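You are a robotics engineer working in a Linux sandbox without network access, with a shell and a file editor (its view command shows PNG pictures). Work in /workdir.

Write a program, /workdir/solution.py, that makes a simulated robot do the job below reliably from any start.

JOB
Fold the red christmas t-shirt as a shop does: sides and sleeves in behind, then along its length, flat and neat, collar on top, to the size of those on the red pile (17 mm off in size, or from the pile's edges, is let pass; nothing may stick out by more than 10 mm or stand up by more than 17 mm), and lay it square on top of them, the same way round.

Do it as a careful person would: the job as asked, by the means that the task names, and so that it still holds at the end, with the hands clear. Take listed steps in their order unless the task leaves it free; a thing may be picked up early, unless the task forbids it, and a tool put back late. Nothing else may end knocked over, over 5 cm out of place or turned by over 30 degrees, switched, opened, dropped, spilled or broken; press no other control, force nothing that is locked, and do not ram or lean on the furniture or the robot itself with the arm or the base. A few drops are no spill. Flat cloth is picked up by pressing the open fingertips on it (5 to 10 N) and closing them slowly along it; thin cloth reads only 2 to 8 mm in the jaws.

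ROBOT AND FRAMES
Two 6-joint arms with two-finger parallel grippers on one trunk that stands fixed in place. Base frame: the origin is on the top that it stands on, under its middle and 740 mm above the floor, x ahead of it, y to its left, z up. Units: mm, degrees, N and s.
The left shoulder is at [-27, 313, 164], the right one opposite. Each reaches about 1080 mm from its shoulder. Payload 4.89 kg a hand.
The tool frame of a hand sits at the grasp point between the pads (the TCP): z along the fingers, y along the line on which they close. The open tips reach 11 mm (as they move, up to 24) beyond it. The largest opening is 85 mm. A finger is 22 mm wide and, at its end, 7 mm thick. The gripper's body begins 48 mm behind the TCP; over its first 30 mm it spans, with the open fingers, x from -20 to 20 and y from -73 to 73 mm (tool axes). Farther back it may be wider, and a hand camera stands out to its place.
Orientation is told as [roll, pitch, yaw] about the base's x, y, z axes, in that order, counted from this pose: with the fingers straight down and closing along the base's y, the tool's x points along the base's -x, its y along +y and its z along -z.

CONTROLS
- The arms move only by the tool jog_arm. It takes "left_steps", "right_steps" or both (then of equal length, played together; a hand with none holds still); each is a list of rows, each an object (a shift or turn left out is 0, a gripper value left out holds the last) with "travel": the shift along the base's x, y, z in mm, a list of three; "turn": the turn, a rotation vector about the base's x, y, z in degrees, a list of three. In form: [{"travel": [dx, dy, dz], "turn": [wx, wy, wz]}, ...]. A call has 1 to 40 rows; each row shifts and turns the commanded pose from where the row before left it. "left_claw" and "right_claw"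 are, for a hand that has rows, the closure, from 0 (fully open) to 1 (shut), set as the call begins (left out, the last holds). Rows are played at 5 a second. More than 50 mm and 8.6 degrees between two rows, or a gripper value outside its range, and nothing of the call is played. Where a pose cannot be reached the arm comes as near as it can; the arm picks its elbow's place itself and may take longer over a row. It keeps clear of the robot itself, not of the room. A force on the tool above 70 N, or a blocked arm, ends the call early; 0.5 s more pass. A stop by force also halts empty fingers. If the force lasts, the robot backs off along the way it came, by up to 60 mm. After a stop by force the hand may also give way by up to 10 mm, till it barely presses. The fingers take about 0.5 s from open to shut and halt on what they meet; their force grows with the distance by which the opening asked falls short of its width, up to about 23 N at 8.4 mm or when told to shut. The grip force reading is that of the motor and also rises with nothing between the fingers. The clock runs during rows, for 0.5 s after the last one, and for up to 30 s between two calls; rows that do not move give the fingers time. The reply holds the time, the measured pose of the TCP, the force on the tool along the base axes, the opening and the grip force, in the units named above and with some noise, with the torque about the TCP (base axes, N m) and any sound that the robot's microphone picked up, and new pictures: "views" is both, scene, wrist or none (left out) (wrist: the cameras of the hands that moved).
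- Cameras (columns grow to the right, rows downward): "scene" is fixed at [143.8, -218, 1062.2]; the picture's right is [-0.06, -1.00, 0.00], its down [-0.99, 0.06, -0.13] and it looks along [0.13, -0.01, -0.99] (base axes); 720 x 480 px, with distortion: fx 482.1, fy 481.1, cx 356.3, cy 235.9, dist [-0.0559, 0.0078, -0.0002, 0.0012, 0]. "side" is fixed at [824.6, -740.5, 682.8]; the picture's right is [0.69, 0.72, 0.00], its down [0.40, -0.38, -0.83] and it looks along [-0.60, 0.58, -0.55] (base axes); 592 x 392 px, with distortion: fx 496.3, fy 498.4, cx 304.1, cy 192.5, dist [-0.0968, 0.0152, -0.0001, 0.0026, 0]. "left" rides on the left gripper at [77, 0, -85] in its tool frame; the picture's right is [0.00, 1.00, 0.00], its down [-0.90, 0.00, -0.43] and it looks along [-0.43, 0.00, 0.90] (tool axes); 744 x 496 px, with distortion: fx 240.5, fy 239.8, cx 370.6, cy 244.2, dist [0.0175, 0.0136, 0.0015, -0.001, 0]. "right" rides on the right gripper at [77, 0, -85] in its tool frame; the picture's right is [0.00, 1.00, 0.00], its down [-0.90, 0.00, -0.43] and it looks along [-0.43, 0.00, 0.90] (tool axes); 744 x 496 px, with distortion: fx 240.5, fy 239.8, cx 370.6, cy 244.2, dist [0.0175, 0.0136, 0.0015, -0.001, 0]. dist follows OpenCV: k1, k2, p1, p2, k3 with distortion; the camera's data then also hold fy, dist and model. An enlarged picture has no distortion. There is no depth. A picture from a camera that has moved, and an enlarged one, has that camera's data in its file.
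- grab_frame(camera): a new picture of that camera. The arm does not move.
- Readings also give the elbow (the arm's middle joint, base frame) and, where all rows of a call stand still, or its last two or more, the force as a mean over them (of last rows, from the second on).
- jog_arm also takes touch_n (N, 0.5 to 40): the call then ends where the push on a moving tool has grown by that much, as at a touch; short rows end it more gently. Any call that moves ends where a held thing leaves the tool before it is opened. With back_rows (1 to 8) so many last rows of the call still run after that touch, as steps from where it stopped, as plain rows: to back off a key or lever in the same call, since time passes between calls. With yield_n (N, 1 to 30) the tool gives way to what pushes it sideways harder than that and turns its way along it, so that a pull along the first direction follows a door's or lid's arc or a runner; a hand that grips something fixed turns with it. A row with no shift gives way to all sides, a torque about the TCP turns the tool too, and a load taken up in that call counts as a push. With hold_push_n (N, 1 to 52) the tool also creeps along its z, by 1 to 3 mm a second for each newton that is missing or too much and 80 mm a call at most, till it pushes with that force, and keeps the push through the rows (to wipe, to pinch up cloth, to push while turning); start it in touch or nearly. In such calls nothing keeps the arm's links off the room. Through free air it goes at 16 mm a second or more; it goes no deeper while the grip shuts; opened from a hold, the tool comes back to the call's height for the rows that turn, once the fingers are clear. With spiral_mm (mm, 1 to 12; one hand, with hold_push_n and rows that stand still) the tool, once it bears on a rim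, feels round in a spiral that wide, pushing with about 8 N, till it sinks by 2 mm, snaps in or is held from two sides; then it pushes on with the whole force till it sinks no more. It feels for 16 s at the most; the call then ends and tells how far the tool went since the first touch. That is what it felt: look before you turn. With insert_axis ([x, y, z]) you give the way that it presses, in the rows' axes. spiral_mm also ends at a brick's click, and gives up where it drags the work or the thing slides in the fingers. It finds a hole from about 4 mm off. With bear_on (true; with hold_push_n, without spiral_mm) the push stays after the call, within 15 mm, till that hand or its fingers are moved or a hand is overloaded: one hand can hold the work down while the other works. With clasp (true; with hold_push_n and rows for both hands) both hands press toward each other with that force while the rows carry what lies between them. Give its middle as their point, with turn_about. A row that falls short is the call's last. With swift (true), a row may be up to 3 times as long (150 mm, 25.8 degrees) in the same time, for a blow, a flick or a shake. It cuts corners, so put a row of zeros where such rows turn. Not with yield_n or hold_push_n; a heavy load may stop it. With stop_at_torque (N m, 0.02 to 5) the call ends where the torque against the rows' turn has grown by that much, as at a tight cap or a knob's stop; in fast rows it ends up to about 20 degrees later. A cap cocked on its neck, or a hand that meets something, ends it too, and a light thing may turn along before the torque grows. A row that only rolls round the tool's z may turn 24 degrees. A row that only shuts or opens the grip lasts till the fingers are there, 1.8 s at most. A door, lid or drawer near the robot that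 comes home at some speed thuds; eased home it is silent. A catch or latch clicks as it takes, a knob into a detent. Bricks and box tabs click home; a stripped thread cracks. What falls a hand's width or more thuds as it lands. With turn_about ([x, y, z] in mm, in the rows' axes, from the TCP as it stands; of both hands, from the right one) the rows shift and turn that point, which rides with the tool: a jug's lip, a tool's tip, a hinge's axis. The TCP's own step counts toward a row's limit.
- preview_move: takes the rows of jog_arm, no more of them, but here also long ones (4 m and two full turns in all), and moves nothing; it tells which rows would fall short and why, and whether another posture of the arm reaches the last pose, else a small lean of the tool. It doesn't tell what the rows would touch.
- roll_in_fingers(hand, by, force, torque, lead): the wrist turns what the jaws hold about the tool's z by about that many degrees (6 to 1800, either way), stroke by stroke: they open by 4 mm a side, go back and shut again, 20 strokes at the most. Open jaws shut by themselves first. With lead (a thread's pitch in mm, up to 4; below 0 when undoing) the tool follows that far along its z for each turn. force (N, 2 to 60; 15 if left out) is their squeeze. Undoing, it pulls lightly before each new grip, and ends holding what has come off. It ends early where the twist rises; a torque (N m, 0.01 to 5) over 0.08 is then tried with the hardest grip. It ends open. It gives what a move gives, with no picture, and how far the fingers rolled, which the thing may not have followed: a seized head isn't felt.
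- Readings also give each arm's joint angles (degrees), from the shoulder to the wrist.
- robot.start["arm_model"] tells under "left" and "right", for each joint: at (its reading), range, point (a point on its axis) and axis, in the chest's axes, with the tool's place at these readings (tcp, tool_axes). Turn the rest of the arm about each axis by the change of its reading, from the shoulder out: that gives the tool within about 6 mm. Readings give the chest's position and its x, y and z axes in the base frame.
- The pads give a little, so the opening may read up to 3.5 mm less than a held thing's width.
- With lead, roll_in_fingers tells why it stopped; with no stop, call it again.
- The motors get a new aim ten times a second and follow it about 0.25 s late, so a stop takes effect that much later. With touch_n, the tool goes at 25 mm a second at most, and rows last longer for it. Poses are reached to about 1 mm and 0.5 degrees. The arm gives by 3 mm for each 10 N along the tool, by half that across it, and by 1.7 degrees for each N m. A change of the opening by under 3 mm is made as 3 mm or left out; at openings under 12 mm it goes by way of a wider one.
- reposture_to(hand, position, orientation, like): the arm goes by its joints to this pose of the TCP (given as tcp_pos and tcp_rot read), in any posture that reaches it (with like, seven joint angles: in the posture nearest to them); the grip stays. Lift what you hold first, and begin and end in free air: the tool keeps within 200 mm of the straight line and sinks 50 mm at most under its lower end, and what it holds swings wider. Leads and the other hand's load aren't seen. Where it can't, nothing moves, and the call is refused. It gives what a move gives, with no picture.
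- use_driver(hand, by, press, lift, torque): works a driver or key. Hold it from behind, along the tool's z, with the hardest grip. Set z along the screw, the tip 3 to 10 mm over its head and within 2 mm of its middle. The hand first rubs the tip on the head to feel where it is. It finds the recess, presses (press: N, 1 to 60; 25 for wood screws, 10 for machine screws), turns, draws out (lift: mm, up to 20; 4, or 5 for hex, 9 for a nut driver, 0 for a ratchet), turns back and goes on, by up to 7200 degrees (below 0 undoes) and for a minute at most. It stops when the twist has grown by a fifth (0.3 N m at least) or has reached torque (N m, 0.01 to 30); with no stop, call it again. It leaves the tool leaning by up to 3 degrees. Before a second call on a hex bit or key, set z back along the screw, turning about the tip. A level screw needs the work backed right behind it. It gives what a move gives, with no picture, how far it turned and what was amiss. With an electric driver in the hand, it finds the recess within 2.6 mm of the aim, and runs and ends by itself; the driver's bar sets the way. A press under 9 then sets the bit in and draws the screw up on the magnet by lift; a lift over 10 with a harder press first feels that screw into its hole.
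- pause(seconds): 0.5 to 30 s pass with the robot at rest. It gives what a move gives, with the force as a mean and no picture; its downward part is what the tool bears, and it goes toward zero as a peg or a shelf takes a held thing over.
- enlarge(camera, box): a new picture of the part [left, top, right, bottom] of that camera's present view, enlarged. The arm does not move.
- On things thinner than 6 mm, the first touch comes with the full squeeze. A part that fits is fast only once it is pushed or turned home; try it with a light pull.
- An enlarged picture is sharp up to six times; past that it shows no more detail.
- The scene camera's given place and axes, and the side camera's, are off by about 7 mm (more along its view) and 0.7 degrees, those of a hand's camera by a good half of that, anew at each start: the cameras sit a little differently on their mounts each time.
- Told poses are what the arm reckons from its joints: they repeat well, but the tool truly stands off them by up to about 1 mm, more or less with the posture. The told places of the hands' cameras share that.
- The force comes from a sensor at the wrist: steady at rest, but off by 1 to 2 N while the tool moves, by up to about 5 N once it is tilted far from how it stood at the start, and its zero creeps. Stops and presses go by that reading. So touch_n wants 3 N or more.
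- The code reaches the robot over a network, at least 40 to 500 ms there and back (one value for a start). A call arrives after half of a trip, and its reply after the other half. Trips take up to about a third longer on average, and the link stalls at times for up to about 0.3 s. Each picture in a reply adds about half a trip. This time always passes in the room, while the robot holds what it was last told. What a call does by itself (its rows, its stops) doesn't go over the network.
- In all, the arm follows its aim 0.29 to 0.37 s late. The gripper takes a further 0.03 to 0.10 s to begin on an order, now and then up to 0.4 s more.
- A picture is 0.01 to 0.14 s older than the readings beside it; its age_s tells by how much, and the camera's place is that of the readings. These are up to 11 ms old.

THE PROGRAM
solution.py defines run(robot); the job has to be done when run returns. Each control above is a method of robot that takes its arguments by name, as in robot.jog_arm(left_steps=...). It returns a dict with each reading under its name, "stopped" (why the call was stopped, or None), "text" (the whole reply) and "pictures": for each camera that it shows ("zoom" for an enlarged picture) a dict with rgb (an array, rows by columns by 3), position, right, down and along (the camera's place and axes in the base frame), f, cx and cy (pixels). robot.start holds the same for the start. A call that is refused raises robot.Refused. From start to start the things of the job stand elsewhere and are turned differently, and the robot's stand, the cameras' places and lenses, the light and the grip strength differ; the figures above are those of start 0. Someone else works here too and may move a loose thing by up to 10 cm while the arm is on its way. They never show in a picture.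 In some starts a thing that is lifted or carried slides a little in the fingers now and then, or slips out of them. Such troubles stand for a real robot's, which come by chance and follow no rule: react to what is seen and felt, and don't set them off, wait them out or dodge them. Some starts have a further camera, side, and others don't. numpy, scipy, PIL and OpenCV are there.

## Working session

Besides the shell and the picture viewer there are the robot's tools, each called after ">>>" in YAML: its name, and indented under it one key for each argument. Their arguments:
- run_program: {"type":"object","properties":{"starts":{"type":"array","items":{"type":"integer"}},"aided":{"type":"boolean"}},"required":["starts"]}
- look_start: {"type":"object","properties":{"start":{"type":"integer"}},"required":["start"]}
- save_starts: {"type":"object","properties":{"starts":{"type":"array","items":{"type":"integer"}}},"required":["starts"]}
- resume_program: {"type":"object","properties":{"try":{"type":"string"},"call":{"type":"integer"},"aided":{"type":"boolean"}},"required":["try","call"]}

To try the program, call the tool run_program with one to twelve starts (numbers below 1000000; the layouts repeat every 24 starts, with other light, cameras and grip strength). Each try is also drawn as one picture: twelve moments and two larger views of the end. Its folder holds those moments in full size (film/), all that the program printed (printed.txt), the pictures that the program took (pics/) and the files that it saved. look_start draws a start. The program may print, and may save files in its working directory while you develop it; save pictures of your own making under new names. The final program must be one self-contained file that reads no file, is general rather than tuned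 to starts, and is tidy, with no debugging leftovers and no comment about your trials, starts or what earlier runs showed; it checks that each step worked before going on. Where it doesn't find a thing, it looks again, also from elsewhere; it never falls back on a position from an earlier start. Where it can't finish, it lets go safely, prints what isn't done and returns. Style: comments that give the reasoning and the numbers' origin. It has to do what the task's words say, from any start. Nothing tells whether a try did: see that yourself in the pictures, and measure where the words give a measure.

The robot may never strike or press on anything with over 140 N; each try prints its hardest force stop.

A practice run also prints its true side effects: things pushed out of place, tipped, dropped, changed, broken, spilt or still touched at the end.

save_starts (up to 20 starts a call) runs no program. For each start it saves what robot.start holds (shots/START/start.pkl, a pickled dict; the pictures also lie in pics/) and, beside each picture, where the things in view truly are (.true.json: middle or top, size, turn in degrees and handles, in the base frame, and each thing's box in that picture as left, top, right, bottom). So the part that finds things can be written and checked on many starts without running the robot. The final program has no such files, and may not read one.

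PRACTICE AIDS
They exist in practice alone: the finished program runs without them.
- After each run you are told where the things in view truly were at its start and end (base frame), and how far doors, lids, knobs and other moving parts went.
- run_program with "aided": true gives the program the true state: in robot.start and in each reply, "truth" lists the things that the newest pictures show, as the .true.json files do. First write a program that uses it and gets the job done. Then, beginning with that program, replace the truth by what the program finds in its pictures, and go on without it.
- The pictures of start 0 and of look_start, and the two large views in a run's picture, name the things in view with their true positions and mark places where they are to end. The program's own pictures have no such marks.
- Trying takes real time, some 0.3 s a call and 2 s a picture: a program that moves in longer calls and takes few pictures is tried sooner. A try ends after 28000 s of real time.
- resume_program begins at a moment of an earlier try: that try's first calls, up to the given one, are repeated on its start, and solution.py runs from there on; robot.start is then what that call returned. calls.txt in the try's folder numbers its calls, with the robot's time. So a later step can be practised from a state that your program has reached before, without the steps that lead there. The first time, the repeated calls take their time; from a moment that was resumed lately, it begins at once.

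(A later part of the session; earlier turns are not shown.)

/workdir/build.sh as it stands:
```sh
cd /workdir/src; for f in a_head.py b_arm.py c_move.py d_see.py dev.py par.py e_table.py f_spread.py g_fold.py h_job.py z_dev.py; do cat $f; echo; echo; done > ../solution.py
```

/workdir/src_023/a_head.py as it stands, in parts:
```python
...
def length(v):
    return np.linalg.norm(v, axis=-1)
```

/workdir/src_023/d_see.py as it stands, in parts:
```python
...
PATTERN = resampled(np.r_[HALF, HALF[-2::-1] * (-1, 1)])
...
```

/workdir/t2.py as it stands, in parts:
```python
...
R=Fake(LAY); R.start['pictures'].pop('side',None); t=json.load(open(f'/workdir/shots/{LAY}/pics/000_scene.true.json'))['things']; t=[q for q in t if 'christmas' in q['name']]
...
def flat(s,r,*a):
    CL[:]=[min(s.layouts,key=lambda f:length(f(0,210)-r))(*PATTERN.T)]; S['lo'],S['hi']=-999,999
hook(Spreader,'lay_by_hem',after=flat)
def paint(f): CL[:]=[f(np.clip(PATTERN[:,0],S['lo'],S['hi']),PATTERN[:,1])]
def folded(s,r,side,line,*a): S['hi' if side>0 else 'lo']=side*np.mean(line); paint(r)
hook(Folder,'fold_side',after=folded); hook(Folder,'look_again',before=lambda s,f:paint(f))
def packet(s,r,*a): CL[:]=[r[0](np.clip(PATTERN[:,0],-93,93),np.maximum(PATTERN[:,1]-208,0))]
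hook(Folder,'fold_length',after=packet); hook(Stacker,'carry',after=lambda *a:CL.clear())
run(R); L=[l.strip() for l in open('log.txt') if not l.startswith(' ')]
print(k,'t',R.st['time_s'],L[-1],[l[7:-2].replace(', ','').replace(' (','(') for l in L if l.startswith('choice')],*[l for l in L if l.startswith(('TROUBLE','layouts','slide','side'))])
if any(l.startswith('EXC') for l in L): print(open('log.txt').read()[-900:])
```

```bash
cd /workdir && cat src/f_spread.py src/h_job.py src/z_dev.py dbg.py dry.sh
```

```text
# ---------------------------------------------------------------------------
# Spreading the shirt: flat, face down, its hem towards the pile's side
# ---------------------------------------------------------------------------

SIDES = np.array([[-1, 1], [1, 1]])


def both(places, z, yaws, lean=(0, 0), give=HOLDING):
    """Waypoints for two hands."""
    return np.array([at(place, height, yaw, lean, give)
                     for place, height, yaw in zip(places, np.broadcast_to(z, 2), np.broadcast_to(yaws, 2))])


def spanning(middle, direction, span):
    """Two places `span` apart, the second in that direction (degrees) from the first."""
    return middle + np.outer((-0.5, 0.5), span * heading(direction))


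def closing(direction):
    """The yaw at which the jaws close along a direction."""
    return angle(direction) + 90


class Spreader:
    """A heap is opened in steps. Held up by a tip, its lowest point is another
    corner; laid out between those two, it shows further corners; and laid out
    by the corners of its hem, it comes to lie flat."""

    def __init__(self, table):
        self.table, self.arms = table, table.arms
        self.layout, self.tries = self.find_layout(), 0
        self.forget()

    def forget(self):
        # For each end just let go: where it lies, and where it would lie if taut.
        # Between the ends and the robot the cloth is bunched up, till `flat_from`.
        self.ends, self.flat_from = [], -np.inf

    def spread(self, place):
        """Gives the sight of the shirt as it lies ready for folding."""
        table, last, failures = self.table, None, 0
        self.forget()
        for _ in range(P["lays"]):
            if self.arms.reply["time_s"] > P["tmax"]: raise Done  # DEV
            sight = table.shirt(place)
            sight.fit((self.flat_from, table.end), sight.guesses())
            on_table = sight.frame(*PATTERN.T)[:, 0] < table.end - 12
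            trunk = on_table & ((PATTERN[:, 1] < 220) | (np.abs(PATTERN[:, 0]) < 105))
            flat = self.flat_from < 0 and sight.agreement(on_table) > 0.55
            log("ready?", sight.agreement(trunk), sight.agreement(on_table), sight.frame.origin, float(angle(sight.frame.axis)), sight.print_shows(sight.frame))  # DEV
            if flat and sight.agreement(trunk) > 0.75 and self.lies_right(sight):
                return sight
            hem = self.flat_hem(sight) if flat else sight.hem()
            sleeves, tips = self.sleeves(sight), self.tips(sight)
            log("spread", sight.agreement(slice(None)), flat, hem is not None, [c is not None for c in sleeves])  # DEV
            self.forget()
            try:
                if hem is not None and failures < 3:
                    last, place = "hem", self.lay_by_hem(sight, hem, flat, 4 * failures)
                elif all(sleeves) and last != "sleeves" and not failures:
                    # What one lay by the sleeves did not open, a second one won't.
                    last, place = "sleeves", self.lay_by_sleeves(sleeves)
                else:
                    last, place = "tail", self.lay_by_tail(tips)
                failures = 0
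            except Trouble as why:
                print("Trying again:", why)
                log("TROUBLE", why, traceback.extract_tb(why.__traceback__)[1:][-4:])  # DEV
                failures, place = failures + 1, sight.middle if isinstance(why, Missed) else table.resting_place()
                self.arms.set_down(place)
        raise Trouble("the shirt does not come to lie flat")

    def lies_right(self, sight):
        frame = sight.frame
        return (not sight.print_shows(frame) and frame.axis[1] * self.table.side > 0.9
                and length(frame.origin - self.layout.origin) < 70)

    @staticmethod
    def flat_hem(sight):
        """The hem's corners; one that hangs over the table's edge is taken from the pattern."""
        tips = [sight.farthest(sight.frame(*unit(local - (0, 200))) - sight.frame.origin, sight.frame(*local), 50)
                for local in SIDES * HEM_CORNER]
        return np.array([tip[0] if tip else sight.frame(*local) for tip, local in zip(tips, SIDES * HEM_CORNER)])

    def sleeves(self, sight):
        """The sleeves' tips. One counts if it lies flat, or if a hand has just let it go."""
        tips = [None, None]
        for k, local in enumerate(SIDES * SLEEVE_TIP if sight.agreement(slice(None)) > 0.22 else ()):
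            place = sight.frame(*local)
            if place[0] > self.flat_from:
                tips[k] = sight.corner(local)
            for end, taut in self.ends if tips[k] is None else ():
                if abs(taut[1] - place[1]) < 60 and -50 < taut[0] - place[0] < 180:
                    tips[k] = sight.farthest(unit(end - sight.middle), end, 60)
        if any(tips) and not all(tips) and self.ends:
            # Laid out along a diagonal, one sleeve lies farthest from the robot,
            # and the other at the end that is farther from it.
            apex = sight.farthest(np.array([1.0, 0]), sight.middle, 400)
            end = max((end for end, _ in self.ends), key=lambda end: length(end - apex[0]))
            tips = [apex, sight.farthest(unit(end - sight.middle), end, 60)]
        return [tip if tip and self.table.pile.distance(tip[0] + 12 * tip[1]) > 32 else None for tip in tips]

    def tips(self, sight):
        """Tips to hang the shirt from, the most promising first."""
        tips = [tip for tip in sight.tips() if self.table.can_pinch(tip[0] + 12 * tip[1])]
        if self.flat_from > 0:
            # What hung lowest between the hands is a corner that neither held.
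            apex = sight.farthest(np.array([1.0, 0]), sight.middle, 400)
            flat = [sight.corner(local) for local in SIDES * HEM_CORNER if sight.frame(*local)[0] > self.flat_from]
            return [tip for tip in flat + [apex] if tip and self.table.can_pinch(tip[0] + 12 * tip[1])][:1] + tips

        # From the collar both hem corners hang equally low and would be caught
        # together; of a heap's two ends, the blunter is less likely the collar.
        def bluntness(tip):
            return (filled(sight.outline) & (length(MAP - tip[0]) < 45)).sum()

        tips = sorted(tips[:2], key=bluntness, reverse=True) + tips[2:4]
        self.tries += 1     # after a try that led nowhere, another tip comes first
        return [tips[k] for k in np.roll(np.arange(len(tips)), 1 - self.tries)]

    def lay_by_tail(self, tips):
        """Hang the shirt from one tip, trail it over the table, and take its tail too."""
        table, arms = self.table, self.arms
        holder, outwards = int(table.side < 0), table.place(0, 1)
        x, out = min(380, table.end - 100, table.wall - 180), table.border + 120
        for tip, inward in tips:
            with contextlib.suppress(Trouble):
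                choice = arms.choose([[at(tip + 12 * inward, z, closing(inward), give=give)]
                                      for z, give in ((0, PINCHING), (130, ALOFT))], 40, [(holder,)])
                log("tip", tip, inward)  # DEV
                arms.pinch(choice, -inward, 2)
                break
        else:
            raise Trouble("no tip of the shirt is in reach")
        yaw = 90 if arms.poses[holder, 3] > 0 else -90
        # The shirt's longest diagonal is 525 mm. The tail is dragged a little,
        # so that corners which hang at different lengths come apart.
        arms.move({holder: [arms.here(holder, (0, 0, 130), ALOFT)] + [
            at(table.place(x, out + far), z, yaw, give=ALOFT)
            for far, z in ((0, 540), (20, 490), (120, 400), (250, 320), (380, 260))]})
        for bite in (7, 13, 18):
            arms.check_hold()
            tail = table.sight(table.look(table.place(x - 30, out + 40), 280, 1 - holder))
            if tail: snap("tail", tail.view, 3, table.place(x, out + 100), 200)  # DEV
            # Nearer to the holding hand the cloth is in the air.
            tail = tail and tail.farthest(-outwards, table.place(x, out + 30), 200)
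            if not tail or not table.can_pinch(tail[0] + bite * tail[1]):
                raise Trouble("the shirt's tail is not to be seen")
            tip, inward = tail
            log("tail", tip, inward)  # DEV
            with contextlib.suppress(Missed):
                arms.pinch(arms.choose([[at(tip + bite * inward, 0, closing(inward), give=PINCHING)]], 32, [(1 - holder,)]), -inward)
                break
        else:
            raise Trouble("the shirt's tail can't be caught")
        span = length(arms.poses[0, :3] - arms.poses[1, :3]) - 15
        places = spanning(self.hanging_place(), -90, span)
        yaws = np.floor(arms.poses[:, 3] / 180) * 180 + 90
        arms.follow([[arms.here(h, (0, 0, 100 * (h != holder)), ALOFT) for h in (0, 1)],
                     both(places, 380, yaws, give=ALOFT)])
        # Only a diagonal is this long; the other sleeve then hangs 312 mm below it.
        span = arms.stretch(540)
        return self.lay_towards_robot(span, 312 if span > 480 else 270)

    def lay_by_sleeves(self, sleeves):
        tips, inward = (np.array(v) for v in zip(*sleeves))
        grasps = tips + 12 * inward
        grasps[:, 0] = np.minimum(grasps[:, 0], self.table.end - 22)
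        middle, direction, span = grasps.mean(0), angle(grasps[1] - grasps[0]), length(grasps[1] - grasps[0]) - 30
        turn = (-direction) % 180 - 90
        yaws = closing(inward)
        last_yaws = np.floor((yaws + turn) / 180) * 180 + 90
        way = [both(grasps, 0, yaws, give=PINCHING), both(spanning(middle, direction, span), 150, yaws, give=ALOFT)]
        way += [both(spanning(middle + t * (self.hanging_place() - middle), direction + t * turn, span),
                     380, yaws + t * (last_yaws - yaws), give=ALOFT) for t in (0.5, 1)]
        choice = self.arms.choose(way, 36, [(0, 1) if grasps[0, 1] > grasps[1, 1] else (1, 0)])
        self.arms.pinch(choice, -inward)
        self.arms.follow(choice.way[1:])
        return self.lay_towards_robot(self.arms.stretch(540), SLEEVE_TIP[1] + 8)

    def hanging_place(self):
        return self.table.place(min(400, self.table.wall - 130), self.table.border + 215)

    def lay_towards_robot(self, span, depth):
        """Draw the shirt, which hangs `depth` below the hands, over the table
        so that its lower edge lies flat."""
        table, arms = self.table, self.arms
        out, yaws, span = table.border + 215, arms.poses[:, 3], span - 12
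        far, last_span = min(table.end - 48, table.wall - 110, 510), min(span - 50, 300)
        # The outer hand has to keep 205 mm from the base of its arm.
        beside = max(BASES[0, 1] - (out + last_span / 2), 0)
        near = max(BASES[0, 0] + np.sqrt(max(205 ** 2 - beside ** 2, 0)), 185) + 15
        # Trailing cloth sags so that each mm of height costs about 0.68 mm of
        # its length. The hands stop pulling where its edge has come to `far`.
        last_z = np.clip((depth - (far - near)) / 0.68, 45, 260)
        way = [both(spanning(table.place(x, out), -90, apart), z, yaws, give=ALOFT)
               for x, z, apart in ((far + 30, 370, span), (far + 30, 310, span),
                                   ((far + near) / 2, (310 + last_z) / 2, span - 10),
                                   (near, last_z, min(span - 30, 380)), (near - 15, 22, last_span))]
        arms.follow(way)
        self.ends = list(zip(way[-1][:, :2], spanning(table.place(near - 15, out), -90, span + 40)))
        self.flat_from = near + 10
        log("laid", float(near), float(far), float(last_z))  # DEV
        arms.release(gap=25)
        return table.place((far + near) / 2 - 30, out)

    def find_layout(self):
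        """Where the shirt shall lie: its hem beside the pile, and both the hem's corners in reach."""
        table = self.table
        x = min(table.end - 178, table.wall - 280, 330)
        # The collar has to touch down at x = 320 or more to pass the nearest arm's base.
        collar = max(min(x + 80, table.reach - 165), x + 45, P["collarx"])
        layout = Frame(table.place(x, max(table.border + 32, -110)), table.place(collar - x, 455))
        log("layouts", layout.origin, layout.axis)  # DEV
        return layout

    def lay_by_hem(self, sight, hem, flat, deeper):
        """Hang the shirt from its hem and draw it over the table, face down if that can be told."""
        table, arms, gap, bite = self.table, self.arms, P["hgap"], P["hbite"] + deeper
        frame = sight.frame if flat else Frame(hem.mean(0), across(hem[1] - hem[0]))
        grasps = hem + bite * frame.axis + np.outer((13, -13), frame.right)
        grasps[:, 0] = np.minimum(grasps[:, 0], table.end - 20)
        grasps += np.outer(np.clip(34 - table.pile.distance(grasps), 0, 25), 1.3 * frame.axis)
        if not table.can_pinch(grasps):
            raise Trouble("the hem lies too near the pile")
        held = bite + gap / 2
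        middle, direction = grasps.mean(0), angle(grasps[1] - grasps[0])
        span = min(length(grasps[1] - grasps[0]), 2 * HEM_CORNER[0] - 26)
        goal, axis = self.layout.origin, self.layout.axis
        # The collar touches down 470 mm from the hem's place and is then drawn a little.
        top, yaw = goal + 490 * axis, closing(frame.axis)
        lifted = middle + 100 * frame.axis

        def rising(turn):
            return [both(grasps, 0, yaw, give=PINCHING),
                    both(spanning(middle + 50 * frame.axis, direction, span - 20), 150, yaw, give=ALOFT)] + [
                both(spanning(lifted + t * (top - lifted), direction + share * turn, span - 20), z, yaw + share * turn, give=ALOFT)
                for t, share, z in ((0.1, 0.25, 400), (0.3, 0.6, 450), (0.65, 0.9, 450))]

        def laying(direction, span, yaws):
            # The hem's edge ends `held` beyond the fingertips.
            return [both(spanning(goal + (held + far) * axis, direction, span), z, yaws, -lean * axis, give)
                    for far, z, lean, give in ((465, 440, 25, ALOFT), (465, 395, 25, ALOFT), (340, 340, 25, ALOFT),
                                               (170, 190, 20, ALOFT), (50, 50, 12, ALOFT), (0, 8, 7, HOLDING))]

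        # Drawn with its trunk trailing as it now lies, the shirt keeps its upper
        # face up; after half a turn more it shows the other. Till it lies flat
        # the print may be covered, and a much easier way is then preferred.
        keep = wrap(angle(axis) - angle(frame.axis))
        worth = (1000 if flat else 10) * (1 if sight.print_shows(frame) else -1)
        choices = []
        for turn, bonus in ((keep, -worth), (keep - 180, worth), (keep + 180, worth)):
            # The arm on the working side ends at the nearer corner, or the arms would cross.
            order = (0, 1) if (heading(direction + turn)[0] > 0) == (table.side > 0) else (1, 0)
            try:
                if abs(turn) < (215 if flat else 150):
                    choice = arms.choose(rising(turn) + laying(direction + turn, span, yaw + turn), gap, [order])
                    choices.append((choice.cost - bonus, turn, choice))
            except Trouble:
                continue
        if not choices:
            raise Trouble("the hem is out of reach")
        _, turn, choice = min(choices, key=lambda c: c[0])
        log("hem", float(keep), float(turn), worth, choice.hands, goal, axis)  # DEV

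        def spanned(way, span):
            way = way.copy()
            way[..., :2] = way[..., :2].mean(1, keepdims=True) + unit(way[..., :2] - way[:, ::-1, :2]) * span / 2
            return way

        arms.pinch(choice, -frame.axis)
        arms.follow([*choice.way[1:5], *spanned(choice.way[5:6], span - 20)])
        span = arms.stretch(2 * HEM_CORNER[0]) - 8
        arms.follow(spanned(choice.way[6:], span), step=35)
        # The leading finger's corner is 22 mm from the hand's middle, and must not touch the pile.
        strokes = np.arange(0, held + 21, 5.0)
        free = table.pile.distance(arms.poses[arms.holding, None, :2] - np.outer(strokes, axis)) > 32
        log("wipes", np.max(strokes * free.cumprod(1), axis=1))  # DEV
        arms.release(np.outer(np.max(strokes * free.cumprod(1), axis=1), -axis), 25)
        return goal + 210 * axis
# ---------------------------------------------------------------------------
# The job
# ---------------------------------------------------------------------------

def job(table, spreader, place):
    sight = spreader.spread(place)
    if P["stop"] == "flat": raise Done  # DEV
    folder, stacker = Folder(table, sight), Stacker(table)
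    frame = persist(folder.fold_length, folder.fold_sides())
    table.measure_pile()
    persist(stacker.lay, frame)
    box, excess = stacker.inspect()
    if P["relay"] and excess.max() < 25:
        frame = Frame(box(0, -stacker.size[1] / 2), box.axis)
        persist(stacker.carry, frame, table.top, 1)
        stacker.inspect()


def run(robot):
    arms = Arms(robot)
    table = Table(arms)
    save_table(table)  # DEV
    spreader = Spreader(table)
    place = table.place(260, 110)
    for _ in range(P["attempts"]):
        try:
            job(table, spreader, place)
            return
        except Trouble as why:
            print("Trouble:", why)
            log("TROUBLE", why, traceback.extract_tb(why.__traceback__)[1:][-4:])  # DEV
            place = table.resting_place()
            arms.set_down(place)
_run=run
def run(robot):
    t0=time.time(); c0=time.process_time()
    try: _run(robot)
    except Done: pass
    except Exception as e: log('EXC',traceback.format_exc()[-900:]); print('EXC',str(e)[:150])
    log('real',time.time()-t0,time.process_time()-c0)
def explain(poses,gaps,walls):
    out=[]
    names=['L'+n for n in BALL_LINK]+['R'+n for n in BALL_LINK]+['baseL']*3+['baseR']*3+['post']*6+['pole']*18
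    for k,p in enumerate(poses):
        sh=[arm_shape(h,p[h],gaps[h]) for h in (0,1)]; b=np.r_[sh[0][0],sh[1][0]]; o=np.r_[b,STAND_BALLS]
        d=length(b[:,None]-o)-LEAST[1]; i,j=np.unravel_index(d.argmin(),d.shape); w=[(d.min(),names[i]+'-'+names[j])]
        for h in (0,1): w.append((sh[h][1].min(),'LR'[h]+['far','near','roll','swing'][sh[h][1].argmin()]))
        for n,off in walls: e=off-b@n-np.tile(BALL_RADIUS,2); w.append((e.min(),names[e.argmin()]+'-wall'))
        m=min(w); out.append(f"   {k} {np.round(p).astype(int).tolist()} {m[0]:.0f} {m[1]}")
    return '\n'.join(out)
_mr=make_room; HIST=[]
def make_room(way,gaps,walls,*a):
    r=_mr(way,gaps,walls,*a); HIST.append((r,list(gaps),walls)); return r
_ch=Arms.choose
def ch(s,*a,**k):
    HIST.clear(); c=None
    try:
        c=_ch(s,*a,**k); return c
    finally:
        if (c is None or c.cost>P.get('show',999)) and HIST:
            r,g,w=min(HIST,key=lambda h:h[0][1]); print(traceback.extract_stack()[-2].name,[(round(h[0][1]),round(h[0][2])) for h in HIST]); print(explain(r[0],g,w))
Arms.choose=ch
_mv=Arms.move
def mv(s,*a,**k):
    try: _mv(s,*a,**k)
    except Trouble: r,g,w=HIST[-1]; print(explain(r[0],g,w)); raise
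Arms.move=mv
for k in "$@"; do echo $k; done | OMP_NUM_THREADS=1 xargs -P2 -I{} python3 t2.py {} 2>&1 | grep -E "^([0-9]+ t|EXC|Trou|  File|[A-Za-z]+Error)" | cut -c1-400
```

```bash
cd /workdir && cat src/g_fold.py
```

```text
# ---------------------------------------------------------------------------
# Folding
# ---------------------------------------------------------------------------

def edge(sight, frame, side, rows):
    """How far from the frame's middle line the outline runs on one side (+1 or -1), at some w."""
    u, w = frame.local(sight.outline).T
    return np.array([np.max(side * u[np.abs(w - row) < 4], initial=0) for row in rows])


def fold_in(sight, frame, side, rows, expected):
    """How far from the frame's middle line a fold shows between two rows. A
    sleeve may lie across it, so the inner part of the outline counts."""
    if sight is None:
        return expected
    u, w = frame.local(sight.outline).T
    fold = (sight.seen & (side * sight.normals @ frame.right > 0.85) & (np.abs(side * u - expected) < 30)
            & (w > rows[0]) & (w < rows[1]))
    log("   fold_in", side, int(fold.sum()), side * u[fold][::2])  # DEV
    return np.percentile(side * u[fold], 35) if fold.sum() > 3 else expected


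def ends(sight, frame, columns):
    """The least and the greatest w of the outline, at some u."""
    u, w = frame.local(sight.outline).T
    crossings = [w[np.abs(u - column) < 6] for column in columns]
    if min(map(len, crossings)) < 2:
        raise Trouble("the shirt has an odd shape")
    return np.array([(some.min(), some.max()) for some in crossings]).T


def straight(rows, values):
    """The straight line through most of the values, as a function of w."""
    slope, offset = stats.theilslopes(values, rows, method="joint")[:2]
    return lambda w: offset + slope * np.asarray(w, float)


def pulled(frame, side, rows, pulls):
    """The frame after its middle line was drawn to one side by `pulls` at two rows."""
    first, second = frame(side * pulls, rows)
    axis = unit(second - first)
    return Frame(first - rows[0] * axis, axis)


# A side is held at the hem's corner and at the shoulder seam, a little beyond
# the trunk's width: the sleeve then hangs down outside and comes to lie on the flap.
SIDE_HOLDS = np.array([[HEM_CORNER[0] - 11, 10.0], [P["hu"], 361.0 - 0.55 * (P["hu"] - 178)]])
SIDE_ROWS, SIDE_GAP = SIDE_HOLDS[:, 1], 30.0


def elbow_room(table, frame):
    """How well a hand reaches the near shoulder of a shirt that lies there. It has to
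    lean by 23 degrees at 160 mm from its base, and by more straight ahead of it."""
    seam = frame(*(SIDE_HOLDS[1] * (-np.sign(frame.right[0]), 1)))
    return length(seam - table.place(*BASES[0, :2])) - 0.3 * max(abs(seam[1]) - 360, 0)


def slide(arms, frame, u, rows, pulls):
    """Press the shut fingers on two places and draw the cloth to its right
    by `pulls`. Gives the frame in which it then lies."""
    goal = pulled(frame, 1, rows, pulls)
    yaw, turn = closing(frame.axis), wrap(angle(goal.axis) - angle(frame.axis))
    log("slide", pulls, np.array(u, float))  # DEV
    choice = arms.choose([both(frame(u, rows), 0, yaw, give=PINCHING),
                          both(goal(u, rows), 0, yaw + turn, give=PINCHING)], 0)
    arms.press(choice, 1)
    last = choice.way[-1].copy()
    last[:, 2] = arms.poses[:, 2] + [lowest(pose, 0) for pose in last] - [lowest(pose, 0) for pose in arms.poses]
    arms.move({h: [last[h]] for h in (0, 1)}, step=16)
    arms.shift({0: (0, 0, 50), 1: (0, 0, 50)})
    return goal


def persist(step, *args):
    """Repeat a step, each time with a deeper bite, while the fingers miss the cloth."""
    for deeper in (0, 4, 8):
        try:
            return step(*args, deeper)
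        except Missed as why:
            print("Trying again:", why)
            log("TROUBLE", why, traceback.extract_tb(why.__traceback__)[1:][-4:])  # DEV
    raise Trouble("the cloth can't be caught")


class Folder:
    """Folds the shirt that lies face down. The table is too narrow for both
    its sides to be in reach at once, so it is slid to and fro."""

    def __init__(self, table, sight):
        self.table, self.arms, self.sight, self.frame = table, table.arms, sight, sight.frame
        self.far = int(np.sign(sight.frame.right[0]))

    def fold_sides(self):
        """The far side comes first: hanging over the table's edge, it would
        draw the shirt after it. Gives the frame of the strip that is left."""
        width, rows = self.table.pile.size[0] + P["width"], np.arange(30, 390, 8.0)
        self.slide_in()
        persist(self.fold_side, self.far, np.full(2, width / 2), None)
        self.slide_out()
        self.look_again(-self.far)
        first = straight(rows, edge(self.sight, self.frame, self.far, rows))(SIDE_ROWS)
        log("first", first)  # DEV
        if np.abs(first - width / 2).max() > 28:
            raise Trouble("the first fold lies too far from its line")
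        persist(self.fold_side, -self.far, width - first, first)
        return self.frame

    def look_again(self, side):
        """Find the shirt near where it is expected, by one half of its trunk."""
        expected = self.frame
        self.sight = sight = self.table.shirt(expected(side * 30, 215), 340, name="half")
        sight.fit((-np.inf, self.table.end), [expected])
        if sight.agreement((PATTERN[:, 0] * side > -60) & (PATTERN[:, 1] < 220)) < 0.3:
            raise Trouble("the shirt has shifted")
        self.frame = sight.frame
        log("half", sight.frame.local(expected.origin), float(wrap(angle(sight.frame.axis) - angle(expected.axis))), edge(sight, sight.frame, -side, np.arange(10, 400, 32)))  # DEV

    def slide_in(self):
        """Draw the flat shirt towards the robot, if its far side is out of reach."""
        rows = np.array([60.0, 350.0])
        beyond = self.frame(self.far * SIDE_HOLDS[:, 0], SIDE_ROWS)[:, 0] - self.table.reach
        if beyond.max() > 8:
            pulls = np.interp(rows, SIDE_ROWS, np.maximum(beyond + 8, 0))
            self.frame = slide(self.arms, self.frame, -self.far * P["inu"], rows, -self.far * pulls)
            self.look_again(self.far)

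    def slide_out(self):
        """Draw the half-folded shirt away from the robot, till its near side is in reach."""
        table, frame, rows = self.table, self.frame, np.array([60.0, 350.0])
        if elbow_room(table, frame) > 175:
            return
        # The fold may overhang the table's edge by 30 mm at the collar, but not at the hem.
        most = np.minimum(table.end - np.array([100, 62]), table.wall - 140)
        for x in np.arange(most[1] - 100, most[1] + 1, 10):
            pulls = np.maximum(np.minimum((x - 30, x), most) - frame(0, rows)[:, 0], 0)
            if elbow_room(table, pulled(frame, self.far, rows, pulls)) > 190:
                break
        u = np.minimum(table.reach - frame(0, rows)[:, 0] - pulls, 60)
        self.frame = slide(self.arms, frame, self.far * u, rows, self.far * pulls)

    def fold_side(self, side, lines, opposite, deeper):
        """Turn one side over, so that the fold's outside comes to u = lines;
        `opposite` is where the other side's fold runs, if there is one."""
        if deeper:
            self.look_again(side)
        arms, sight, frame = self.arms, self.sight, self.frame
        u = np.array([np.median(edge(sight, frame, side, row + np.array([-6, 2, 10]))) for row in SIDE_ROWS]) - 11
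        u = np.minimum(u - (deeper, 0), (np.inf, SIDE_HOLDS[1, 0]))
        u -= np.maximum(frame(side * u, SIDE_ROWS)[:, 0] - (self.table.end - 20), 0)
        # Closing drags the cloth outwards by most of the inner finger's way.
        goal = pulled(frame, side, SIDE_ROWS, np.array([11.0, 8.0]))

        def choice_at(twist):
            # The jaws at the seam are twisted from across the shirt towards the seam's own line.
            jaws, rows = heading(np.array([0.0, -twist])), SIDE_ROWS - (0, deeper + twist / 9)
            held_u, held_w = (np.c_[u, rows] - SIDE_GAP / 2 * jaws).T
            yaw, line = closing(frame(side * jaws[:, 0], jaws[:, 1]) - frame.origin), lines + P["short"]
            flap = held_u - line
            way = [both(frame(side * u, rows), 0, yaw, give=PINCHING), both(frame(side * (u + 4), held_w), 14, yaw)]
            # The flap rolls over in a low arc, drawn 6 mm longer to keep it smooth.
            way += [both(goal(side * (line + out * flap), held_w + (0, 6)), z + up * np.minimum(0.8 * flap, 75), yaw)
                    for out, z, up in ((1, 14, 0), (0.5, 10, 0.7), (-0.1, 10, 1), (-0.7, 14, 0.5), (-1, P["trimz"], 0))]
            return arms.choose(way, SIDE_GAP)

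        # A hand can lean only across its jaws' line, so near its base it needs that twist.
        choices = []
        for twist in (0, 25, 45, 60):
            with contextlib.suppress(Trouble):
                choices.append((choice_at(twist), twist))
                if choices[-1][0].cost < 4:
                    break
        if not choices:
            raise Trouble("a side of the shirt is out of reach")
        choice, twist = min(choices, key=lambda found: found[0].cost + found[1] / 15)
        log("side", side, twist, np.array(lines), u, goal.origin, float(angle(goal.axis)), choice.way[0, :, :6])  # DEV
        arms.pinch(choice, side * frame.right)
        arms.follow(choice.way[1:], step=25, rest=1)
        # The flap has stopped short. Each hand's camera shows how far the fold
        # has still to roll; the hand goes twice as far.
        shifts = {}
        for k, hand in enumerate(choice.hands):
            near = self.table.sight(self.table.view(hand), 8.0, goal(0, SIDE_ROWS[k]))
            rows = ((12, 90), (330, 405))[k]
            ahead = fold_in(near, goal, side, rows, lines[k] + P["short"]) - lines[k]
            other = 0 if opposite is None else fold_in(near, goal, -side, rows, opposite[k]) - opposite[k]
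            log("trim", k, float(ahead), float(other))  # DEV
            if near: snap("trim", near.view, 8.0, goal(0, SIDE_ROWS[k]), 170, dots=[(p, (0, 255, 0)) for p in near.outline[near.seen]])  # DEV
            travel = np.clip(2 * (ahead + other + P["trim"]), 0, 80)
            shifts[hand] = (*(-side * travel * goal.right), P["sidez"] - P["trimz"])
        arms.shift(shifts, step=14)
        arms.release(-P["swipe"] * side * goal.right, P["srel"], rise=P["swipe"])
        self.frame = goal

    def fold_length(self, frame, deeper):
        """Lay the hem on the shoulders. Gives the frame of the packet (at its
        fold, towards the collar) and the w at which the hem then lies."""
        table, arms, gap, bite = self.table, self.arms, 34, 12 + deeper
        sight = table.shirt(frame(0, 215), 300, 6.0, "strip")
        snap_sight(sight)  # DEV
        side_zoom(arms, "strip", frame(0, 290), 150)  # DEV
        box = Box(sight.outline, frame.axis)
        frame, rows = Frame(box(0, -box.size[1] / 2), box.axis), np.arange(14, 390, 8.0)
        left, right = (edge(sight, frame, side, rows) for side in (-1, 1))
        log("strip", box.size, left[::4], right[::4], ends(sight, frame, (-78, 78)))  # DEV
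        if P["stop"] == "strip": raise Done  # DEV
        if abs(box.size[0] - table.pile.size[0]) > P["loose"]:
            raise Trouble("the sides are not folded to the pile's width")
        # The strip may be a little bent; the collar's half gives the packet its line.
        hem_middle = frame(np.median((right - left)[:5]) / 2, 0)
        frame = pulled(frame, 1, rows[[0, -1]], straight(rows[22:], (right - left)[22:] / 2)(rows[[0, -1]]))
        columns = np.array([-68.0, 68.0])
        grasps = frame.local(hem_middle)[0] + columns
        held = ends(sight, frame, grasps)[0] + bite + gap / 2
        shoulders, model = ends(sight, frame, (-75, 75))[1].mean(), frame.local(sight.outline)
        # The hem's edge unrolls 29 mm beyond the fingers. It has to end 9 to 26 mm
        # short of the shoulders, for a pinch there to catch both halves; within
        # that, the fold goes where the packet gets the pile's length.
        landing = 2 * (model[:, 1].max() - table.pile.size[1] - P["longer"]) - held.mean()
        landing = np.clip(landing, shoulders - P["lfar"], shoulders - P["lnear"])
        line = (held.mean() + landing) / 2
        flap = line - held
        # Drawn towards the pile's side, the collar comes away from the arm's base.
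        # The first 25 mm of that only take up slack.
        pull = min(table.side * frame(0, shoulders)[1] - 235, table.side * frame(0, line)[1] - table.border - 55)
        pull = max(pull + 25, gap / 2 + 8)
        low, yaw = table.top + 25 if pull > 40 else 25, closing(frame.axis)

        def arc(goal, points):
            return [both(goal(1.03 * columns, line + out * flap), z, yaw) for out, z in points]

        goal, descent = Frame(frame(0, -pull), frame.axis), ((0.8, 65), (1, 20))
        choice = arms.choose([both(frame(grasps, held - gap / 2), 0, yaw, give=PINCHING),
                              both(frame(grasps, held - gap / 2 + 4), low, yaw)]
                             + arc(goal, ((-1 + 0.002 * low, low), (-0.4, 115), (0.3, 115), *descent)), gap)
        arms.pinch(choice, -frame.axis, 2)
        arms.follow(choice.way[1:-2], step=30, rest=1)
        # Half way over, the hand camera shows where the pull has left the collar.
        collar = table.sight(table.view(int(table.side < 0)), 6.0, goal(0, 370))
        last = choice.way[-2:].copy()
        if collar:
            part = model[:, 1] > shoulders - 90
            found = collar.settle(model, goal, part)
            share = (collar.compare(model, found)[2][part] < 6).mean()
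            snap("arc", collar.view, 6.0, goal(0, 300), 200, [goal(*model.T)], [(p, (0, 255, 0)) for p in found(*model[part].T)])  # DEV
            log("arc", pull, landing, shoulders, share, goal.local(found(0, 400)), float(wrap(angle(found.axis) - angle(goal.axis))))  # DEV
            if share > 0.4:
                last[..., :2], goal = found(*np.moveaxis(goal.local(last[..., :2]), -1, 0)), found
        arms.follow(last, step=30)
        arms.release(P["lwipe"] * goal.axis)
        return Frame(goal(0, line), goal.axis)


class Stacker:
    """Lays the folded packet on the pile."""

    def __init__(self, table):
        self.table, self.arms = table, table.arms
        self.size = self.corners = None

    def measure(self, frame):
        """The packet's frame, at its fold and towards its collar."""
        table = self.table
        sight = table.shirt(frame(0, 115), 250, 14.0, "packet")
        snap_sight(sight)  # DEV
        side_zoom(self.arms, "packet", frame(0, 115), 150)  # DEV
        box = Box(sight.outline, frame.axis)
        frame, self.size = Frame(box(0, -box.size[1] / 2), box.axis), box.size
        if np.abs(box.size - table.pile.size).max() > P["loose"]:
            raise Trouble("the packet is not of the pile's size")
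        self.corners = ends(sight, frame, self.columns())[1]
        log("packet", box.size, self.corners, *(edge(sight, frame, s, np.arange(10, 200, 32)) for s in (-1, 1)))  # DEV
        return frame

    def lay(self, frame, deeper):
        """Turn the packet over on to the pile, from where both its corners are in easy reach."""
        table, frame, rows = self.table, self.measure(frame), np.array([45.0, 175.0])
        far = np.sign(frame.right[0])
        beyond = frame(far * self.columns()[1], self.size[1])[0] - min(table.reach + 4, table.wall - 110)
        if beyond > 0:
            frame = self.measure(slide(self.arms, frame, -40 * far, rows, np.full(2, -far * (beyond + 10))))
        self.carry(frame, 0, -1, deeper)
        self.corners = self.corners[::-1]

    def columns(self, inset=17):
        return np.array([-1, 1]) * (self.size[0] / 2 - inset)

    def way(self, frame, surface, face, inset, deeper):
        """The hands' way from a packet that lies face up (1) or down (-1), and their opening."""
        table, pile, columns = self.table, self.table.pile, self.columns(inset)
        # One finger stands just off the packet's end, the other well inside both its halves.
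        gap = P["pgap"] + 2 * deeper
        held = self.corners + P["poff"] - gap
        hang, goal = held.mean(), Frame(pile(0, -self.size[1] / 2), pile.axis)
        turn, yaw = wrap(angle(face * pile.axis) - angle(frame.axis)), closing(frame.axis)
        direction, span = angle(np.diff(frame(columns, held), axis=0)[0]), np.ptp(columns)
        over, high = frame(0, 60), table.top + hang + 50
        way = [both(frame(columns, held + gap / 2), surface, yaw, give=PINCHING)]
        way += [both(frame(columns, w), z, yaw, give=give) for w, z, give in (
            (held + gap / 2 - 20, surface + 60, HOLDING), (held - 65, surface + 175, ALOFT), (held - hang + 60, high, ALOFT))]
        way += [both(spanning((over + goal(0, -10)) / 2, direction + turn / 2, span), high, yaw + turn / 2, give=ALOFT)]
        way += [both(goal(face * 1.03 * columns, held - hang + w), table.top + z, yaw + turn, give=ALOFT if z > 80 else HOLDING)
                for w, z in ((-P["drag"], hang + 45), (-P["drag"], hang - 5), (0.25 * hang, 0.8 * hang),
                             (0.7 * hang, 0.42 * hang), (hang + P["over"], P["endz"]))]
        return way, gap

    def plan(self, frame, surface, face, deeper):
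        """A way that the robot's own check passes. Beside an arm's base there
        is little room, and the hands may have to hold nearer together."""
        arms = self.arms
        for inset, margin in ((17, 14), (17, 26), (30, 14), (30, 26), (30, 40)):
            way, gap = self.way(frame, surface, face, inset, deeper)
            choices = [c for behind in (False, True) for c in arms.choices(way, gap, None, True, margin, behind)]
            for choice in sorted(choices, key=lambda c: c.cost)[:3]:
                with contextlib.suppress(Trouble):
                    if arms.in_reach([*arms.approach(choice), *choice.way[1:, :, :6]]):
                        log("carry", inset, margin, choice.cost, choice.way[0, :, :6], choice.way[6, :, :6], choice.way[9, :, :6])  # DEV
                        return choice
        raise Trouble("there is no free way to the pile")

    def carry(self, frame, surface, face, deeper):
        """Take the packet by its corners at the collar, through all its layers,
        so that it hangs closed; then lay it face up on the pile, fold first."""
        arms, choice = self.arms, self.plan(frame, surface, face, deeper)
        # Both halves together read 6.5 mm or more, and 5.5 as they hang; one half reads under 4.5.
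        arms.pinch(choice, frame.axis, 4, P["pleast"])
        arms.play(choice.way[1:4, :, :6], step=35, rest=2)
        wrists(arms, "lift")  # DEV
        arms.check_hold(P["hleast"])
        arms.play(choice.way[4:6, :, :6], step=35, rest=2)
        arms.check_hold(P["hleast"])
        arms.play(choice.way[6:, :, :6], step=25)
        arms.release(P["pwipe"] * self.table.pile.axis, P["prel"])

    def inspect(self):
        table, pile = self.table, self.table.pile
        view, z = table.look(pile.origin + (10, 0), 300), table.top + 12
        outline = max(outlines(view.red(z), 3000), key=lambda loop: depth_in(loop, pile.origin))
        local = pile.local(outline)
        excess = np.r_[-local.min(0), local.max(0)] - np.tile(pile.size / 2, 2)
        trees = [pile.local(tree) - pile.local(table.tree) for tree in view.trees(table.top + 22)]
        log("inspect", excess, np.array(trees))  # DEV
        snap("final", view, table.top + 14, pile.origin, 160, [pile.corners(4)])  # DEV
        log_truth(table)  # DEV
        side_zoom(table.arms, "final", (*table.pile.origin, 50), 150)  # DEV
        return Box(outline, pile.axis), excess
```

```bash
cd /workdir && python3 - <<'E'
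s=open('t2.py').read()
s=s.replace("CL[:]=[min(s.layouts,key=lambda f:length(f(0,210)-r))(*PATTERN.T)]","CL[:]=[s.layout(*PATTERN.T)]")
s=s.replace("S['hi' if side>0 else 'lo']=side*np.mean(line); paint(r)","S['hi' if side>0 else 'lo']=side*np.mean(line); paint(s.frame)")
s=s.replace("before=lambda s,f:paint(f))","before=lambda s,f:paint(s.frame))")
s=s.replace("def packet(s,r,*a): CL[:]=[r[0](np.clip(PATTERN[:,0],-93,93),np.maximum(PATTERN[:,1]-208,0))]","def packet(s,r,*a): CL[:]=[r(np.clip(PATTERN[:,0],-93,93),np.maximum(PATTERN[:,1]-208,0))]\ndef remeasure(s,f): packet(s,f)\nhook(Stacker,'measure',before=remeasure)")
open('t2.py','w').write(s)
E
sh build.sh; time sh dry.sh 0 1 2 3 4 5 6 7 8 9 10 11
```

```text
1 t 250.5 real 33.4 32.7 ['2.3 [', '0.0 [', '19.0 [1', '10.0 [0', '0.9 [0', '1.02 [0', '56.0 [0', '19.0 [0', '13.5 [0', '11.6 [0', '2.2 [0', '2.8 [0'] layouts [270.5, 21.9] [0.11, -0.99] slide [9.3, 63.1] 60.0 side -1 0 [94, 94] [149.7, 178] [283.2, 20.1] -94.9 [[421, -1, 0, -94, 0, 0], [422, -353, 0, 86, 0, 0]] slide [-70.4, -133.2] [-60, -42] side 1 60 [91.9, 92] [149.3, 178] [328.6, 12.3] -82.2
0 t 259.6 real 34.9 34.7 ['1.55 [', '0.01 [', '15.9 [1', '11.8 [0', '0.88 [0', '0.91 [0', '22.4 [0', '12.5 [0', '9.3 [0', '8.8 [0', '2.2 [0', '2.8 [0'] layouts [270.5, 54.6] [0.11, -0.99] slide [9.3, 63] 60.0 side -1 0 [93.9, 93.9] [150.6, 178] [283, 53.1] -94.9 [[421, 32, 0, 86, 0, 0], [422, -320, 0, 86, 0, 0]] slide [-70.6, -133.3] [-60, -42] side 1 45 [91.5, 91.9] [149.3, 178] [328.4, 45.5] -82
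2 t 251.1 real 23.3 23.0 ['8.5 [', '0.01 [', '17.2 [1', '12.9 [0', '0.46 [0', '0.94 [0', '27.3 [0', '14.5 [0', '10.6 [0', '9.7 [0', '2.2 [0', '2.8 [0'] layouts [270.5, 42.8] [0.11, -0.99] slide [9.2, 62.8] 60.0 side -1 0 [94.1, 94.1] [149.8, 178] [283.2, 41] -94.9 [[421, 20, 0, -94, 0, 0], [422, -332, 0, 86, 0, 0]] slide [-70.5, -133.4] [-60, -42] side 1 45 [92, 92] [149.7, 178] [328.6, 33.3] -82.
3 t 252.7 real 34.3 33.8 ['0.4 [', '0.01 [', '17.2 [1', '11.5 [0', '0.45 [0', '0.93 [0', '28.9 [0', '14.7 [0', '10.6 [0', '9.3 [0', '2.2 [0', '2.8 [0'] layouts [275, 35.7] [0.1, -1] slide [8.8, 60] 60.0 side -1 0 [93.9, 93.9] [149.6, 178] [287.7, 34.1] -95.0 [[425, 13, 0, -94, 0, 0], [426, -339, 0, 86, 0, 0]] slide [-70.5, -133.6] [-60, -42] side 1 60 [91.6, 91.9] [149.5, 178] [333, 26.4] -82.2 [[
4 t 251.9 real 39.0 38.4 ['1.84 [', '0.01 [', '21.3 [1', '15.8 [0', '1.16 [0', '1.92 [0', '61.6 [0', '33.7 [0', '23.6 [0', '2.1 [0', '2.8 [0'] layouts [228.5, 28.6] [0.2, -0.98] slide [13.4, 91.4] 60.0 side -1 0 [93.8, 93.8] [150.4, 178] [241.2, 26.1] -94.3 [[380, 7, 0, -94, 0, 0], [384, -345, 0, 86, 0, 0]] slide [-69.8, -129.5] [-60, -42] side 1 60 [91.2, 91.6] [149.3, 178] [286.3, 19.1] -82.2 [[
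5 t 227.7 real 28.1 27.8 ['0.35 [', '0.0 [', '8.4 [1', '2.1 [1', '16.1 [1', '8.2 [1', '5.8 [1', '5.0 [1', '1.44 [0'] layouts [330, -58.7] [0.17, 0.98] side 1 0 [93.9, 93.9] [150.1, 178] [341.1, -60.8] 80.5 [[568, 266, 0, 80, -3, -2], [480, -75, 0, 80, 0, 0]] side -1 45 [91.5, 91.1] [149.6, 178] [329.3, -58.9] 80.1 [[223, 320, 0, -54, 10, -12], [194, -26, 0, 81, 0, 0]]
6 t 239.0 real 22.5 22.2 ['0.15 [', '0.01 [', '12.7 [1', '1.68 [0', '0.88 [0', '20.0 [0', '21.3 [0', '24.9 [0', '29.4 [0', '3.0 [0'] layouts [270.5, 110] [0.11, -0.99] slide [9.3, 63.2] 60.0 side -1 0 [94.2, 94.2] [149.8, 178] [283.4, 108.5] -94.9 [[421, 88, 0, -94, 0, 0], [422, -264, 0, 86, 0, 0]] side 1 0 [91.9, 91.7] [149.6, 178] [271.6, 109.6] -94.5 [[133, 112, 0, -95, 0, 0], [74, -236, 0, 85,
7 t 236.7 real 33.1 32.7 ['0.05 [', '0.01 [', '21.8 [1', '9.3 [0', '0.54 [0', '1.17 [0', '41.7 [0', '28.2 [0', '18.3 [0', '14.7 [0', '2.0 [0'] layouts [270.5, -11.1] [0.11, -0.99] slide [9.3, 62.9] 60.0 side -1 0 [93.7, 93.7] [150.3, 178] [283.2, -12.6] -94.9 [[421, -33, 0, -94, 0, 0], [422, -386, 0, 86, 0, 0]] slide [-70.5, -133.5] [-60, -42] side 1 60 [91.4, 91.4] [149.4, 178] [328.5, -20.4] -82
8 t 219.8 real 23.1 22.7 ['3.5 [', '0.0 [', '7.7 [1', '2.5 [1', '12.3 [1', '6.6 [1', '4.9 [1', '4.3 [1', '2.1 [0'] layouts [330, -73.1] [0.17, 0.98] side 1 0 [94, 94] [150.2, 178] [341.1, -75] 80.5 [[568, 252, 0, 80, -3, -3], [480, -89, 0, -100, 0, 0]] side -1 45 [91.5, 91.3] [149.4, 178] [329.3, -72.8] 80.1 [[223, 306, 0, -54, 9, -11], [195, -40, 0, -99, 0, 0]]
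9 t 236.3 real 25.2 25.0 ['0.98 [', '0.0 [', '9.5 [1', '14.8 [1', '3.7 [1', '11.6 [1', '9.6 [1', '9.0 [1', '9.0 [1', '2.2 [0'] layouts [316.5, -103.9] [0.1, 1] side 1 25 [92.5, 92.5] [150.4, 178] [327.6, -105.2] 84.8 [[529, 235, 0, 58, -7, -7], [467, -109, 0, 84, 0, 0]] side -1 25 [90.4, 89.9] [149.5, 178] [315.7, -104.2] 84.4 [[181, 267, 0, -70, 7, -15], [179, -82, 0, 85, 0, 0]]
10 t 241.7 real 29.4 29.0 ['1.46 [', '0.0 [', '12.5 [1', '14.9 [1', '3.7 [1', '0.77 [1', '16.1 [1', '8.1 [1', '5.9 [1', '5.3 [1', '2.3 [0'] layouts [316.5, -38.7] [0.1, 1] side 1 25 [93.9, 93.9] [150.3, 178] [327.7, -39.9] 84.9 [[529, 300, 0, 58, -7, -7], [467, -44, 0, 84, 0, 0]] slide [43.5, 47.4] [60, 60] side -1 45 [91.8, 91.2] [149.2, 178] [358.2, -42.5] 83.7 [[228, 329, 0, -51, 11, -11], [222
11 t 219.4 real 18.0 18.0 ['0.04 [', '0.0 [', '7.6 [1', '2.5 [1', '13.1 [1', '6.9 [1', '5.1 [1', '4.4 [1', '1.48 [0'] layouts [330, -69.6] [0.17, 0.98] side 1 0 [94, 94] [150, 178] [340.8, -71.5] 80.5 [[568, 255, 0, 80, -3, -3], [479, -86, 0, 80, 0, 0]] side -1 45 [91.6, 91.6] [149.3, 178] [328.8, -69.6] 80.0 [[223, 309, 0, -55, 9, -11], [194, -37, 0, 80, 0, 0]]
real	2m59.108s
user	5m45.331s
sys	0m4.710s
```

```bash
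cd /workdir && python3 - <<'E'
s=open('t2.py').read()
i=s.index("print(k,'t'"); j=s.index("if any(l.startswith('EXC')")
s=s[:i]+"""print(k,'t',R.st['time_s'],L[-1].split()[-1],'cost',[round(float(l.split()[1])) for l in L if l.startswith('choice')],*[l[:110] if l.startswith('TROUBLE') else ' '.join(l.split()[:3 if l[1] in 'il' else 4]) for l in L if l.startswith(('TROUBLE','slide','side','carry'))])
"""+s[j:]
open('t2.py','w').write(s)
E
for k in 0 1 2 3 4 5 6 7 8 9 10 11; do echo $k $(grep -E "^(TROUBLE|carry|slide|side)" /tmp/f_start$k/log.txt | awk '{ if ($1=="TROUBLE") print; else print $1,$2,$3,($1=="carry"?$4:"") }' | cut -c1-120); done; time sh dry.sh 12 13 14 15 16 17 18 19 20 21 22 23
```

```text
0 slide [9.3, 63] side -1 0 slide [-70.6, -133.3] side 1 45 slide [19, 19] carry 17 14 54.8 carry 17 14 76.4
1 slide [9.3, 63.1] side -1 0 slide [-70.4, -133.2] side 1 60 slide [11.5, 11.5] carry 17 14 17.1 carry 17 14 47.1
2 slide [9.2, 62.8] side -1 0 slide [-70.5, -133.4] side 1 45 slide [16.4, 16.4] carry 17 14 3.9 carry 17 14 18.5
3 slide [8.8, 60] side -1 0 slide [-70.5, -133.6] side 1 60 slide [16.1, 16.1] carry 17 14 36.5 carry 17 14 63.2
4 slide [13.4, 91.4] side -1 0 slide [-69.8, -129.5] side 1 60 slide [14.7, 14.7] carry 17 14 8.2 carry 17 14 50.7
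5 side 1 0 side -1 45 carry 17 14 44.1 carry 17 14 44.8
6 slide [9.3, 63.2] side -1 0 side 1 0 carry 17 14 14.2 carry 17 14 55.7
7 slide [9.3, 62.9] side -1 0 slide [-70.5, -133.5] side 1 60 carry 17 14 4.5 carry 17 14 26.9
8 side 1 0 side -1 45 carry 17 14 29.1 carry 17 14 72.5
9 side 1 25 side -1 25 carry 17 14 35.9 carry 17 14 89.0
10 side 1 25 slide [43.5, 47.4] side -1 45 carry 17 14 99.2 carry 17 14 93.3
11 side 1 0 side -1 45 carry 17 14 35.8 carry 17 14 37.9
13 t 251.2 24.2 cost [0, 0, 20, 4, 5, 1, 1, 22, 11, 8, 7, 2, 3] slide [-2.7, -18.3] side 1 25 slide [94.5, 106.9] side -1 60 slide [-32.2, -32.2] carry 17 14 32.5 carry 17 14 33.2
12 t 236.6 26.4 cost [0, 0, 13, 2, 1, 20, 21, 24, 29, 3] slide [9, 60.9] side -1 0 side 1 0 carry 17 14 14.6 carry 17 14 61.6
14 t 236.5 18.6 cost [0, 0, 6, 2, 5, 3, 2] side 1 0 side -1 25 carry 17 14 54.2 carry 17 14 60.0
15 t 225.7 16.9 cost [2, 0, 12, 15, 4, 1, 12, 6, 5, 4, 2] side 1 25 slide [43.5, 47.4] side -1 45 carry 17 14 32.1 carry 17 14 74.7
16 t 231.8 14.3 cost [0, 0, 6, 2, 5, 3, 2] side 1 0 side -1 25 carry 17 14 90.5 carry 17 14 50.5
17 t 228.9 17.6 cost [4, 0, 10, 15, 4, 14, 11, 10, 11, 2] side 1 25 side -1 25 carry 17 14 27.8 carry 17 14 72.5
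18 t 266.2 19.4 cost [155, 0, 11, 15, 4, 1, 12, 7, 6, 5, 2] side 1 25 slide [33.5, 37.5] side -1 45 carry 17 14 27.9 carry 17 14 66.0
19 t 243.9 18.7 cost [2, 0, 14, 4, 1, 1, 13, 9, 7, 7, 2, 3] slide [9.2, 62.8] side -1 0 slide [-70.1, -133.1] side 1 45 slide [23.1, 23.1] carry 17 14 2.7 carry 17 14 18.4
20 t 225.2 24.7 cost [0, 0, 8, 2, 14, 7, 5, 5, 2] side 1 0 side -1 45 carry 17 14 24.7 carry 17 14 23.9
21 t 241.5 21.6 cost [0, 0, 16, 10, 1, 1, 19, 11, 8, 8, 2, 3] slide [9.3, 63.2] side -1 0 slide [-69.9, -132.9] side 1 45 slide [20.6, 20.6] carry 17 14 5.0 carry 17 14 20.3
23 t 225.7 20.9 cost [0, 0, 19, 2, 1, 11, 8, 5, 4, 2] side 1 0 slide [66.6, 48.7] side -1 60 carry 17 14 13.7 carry 17 14 13.0
22 t 228.5 24.3 cost [1, 0, 8, 2, 12, 6, 5, 4, 2] side 1 0 side -1 45 carry 17 14 29.5 carry 17 14 80.0
real	2m10.216s
user	4m11.379s
sys	0m3.183s
```

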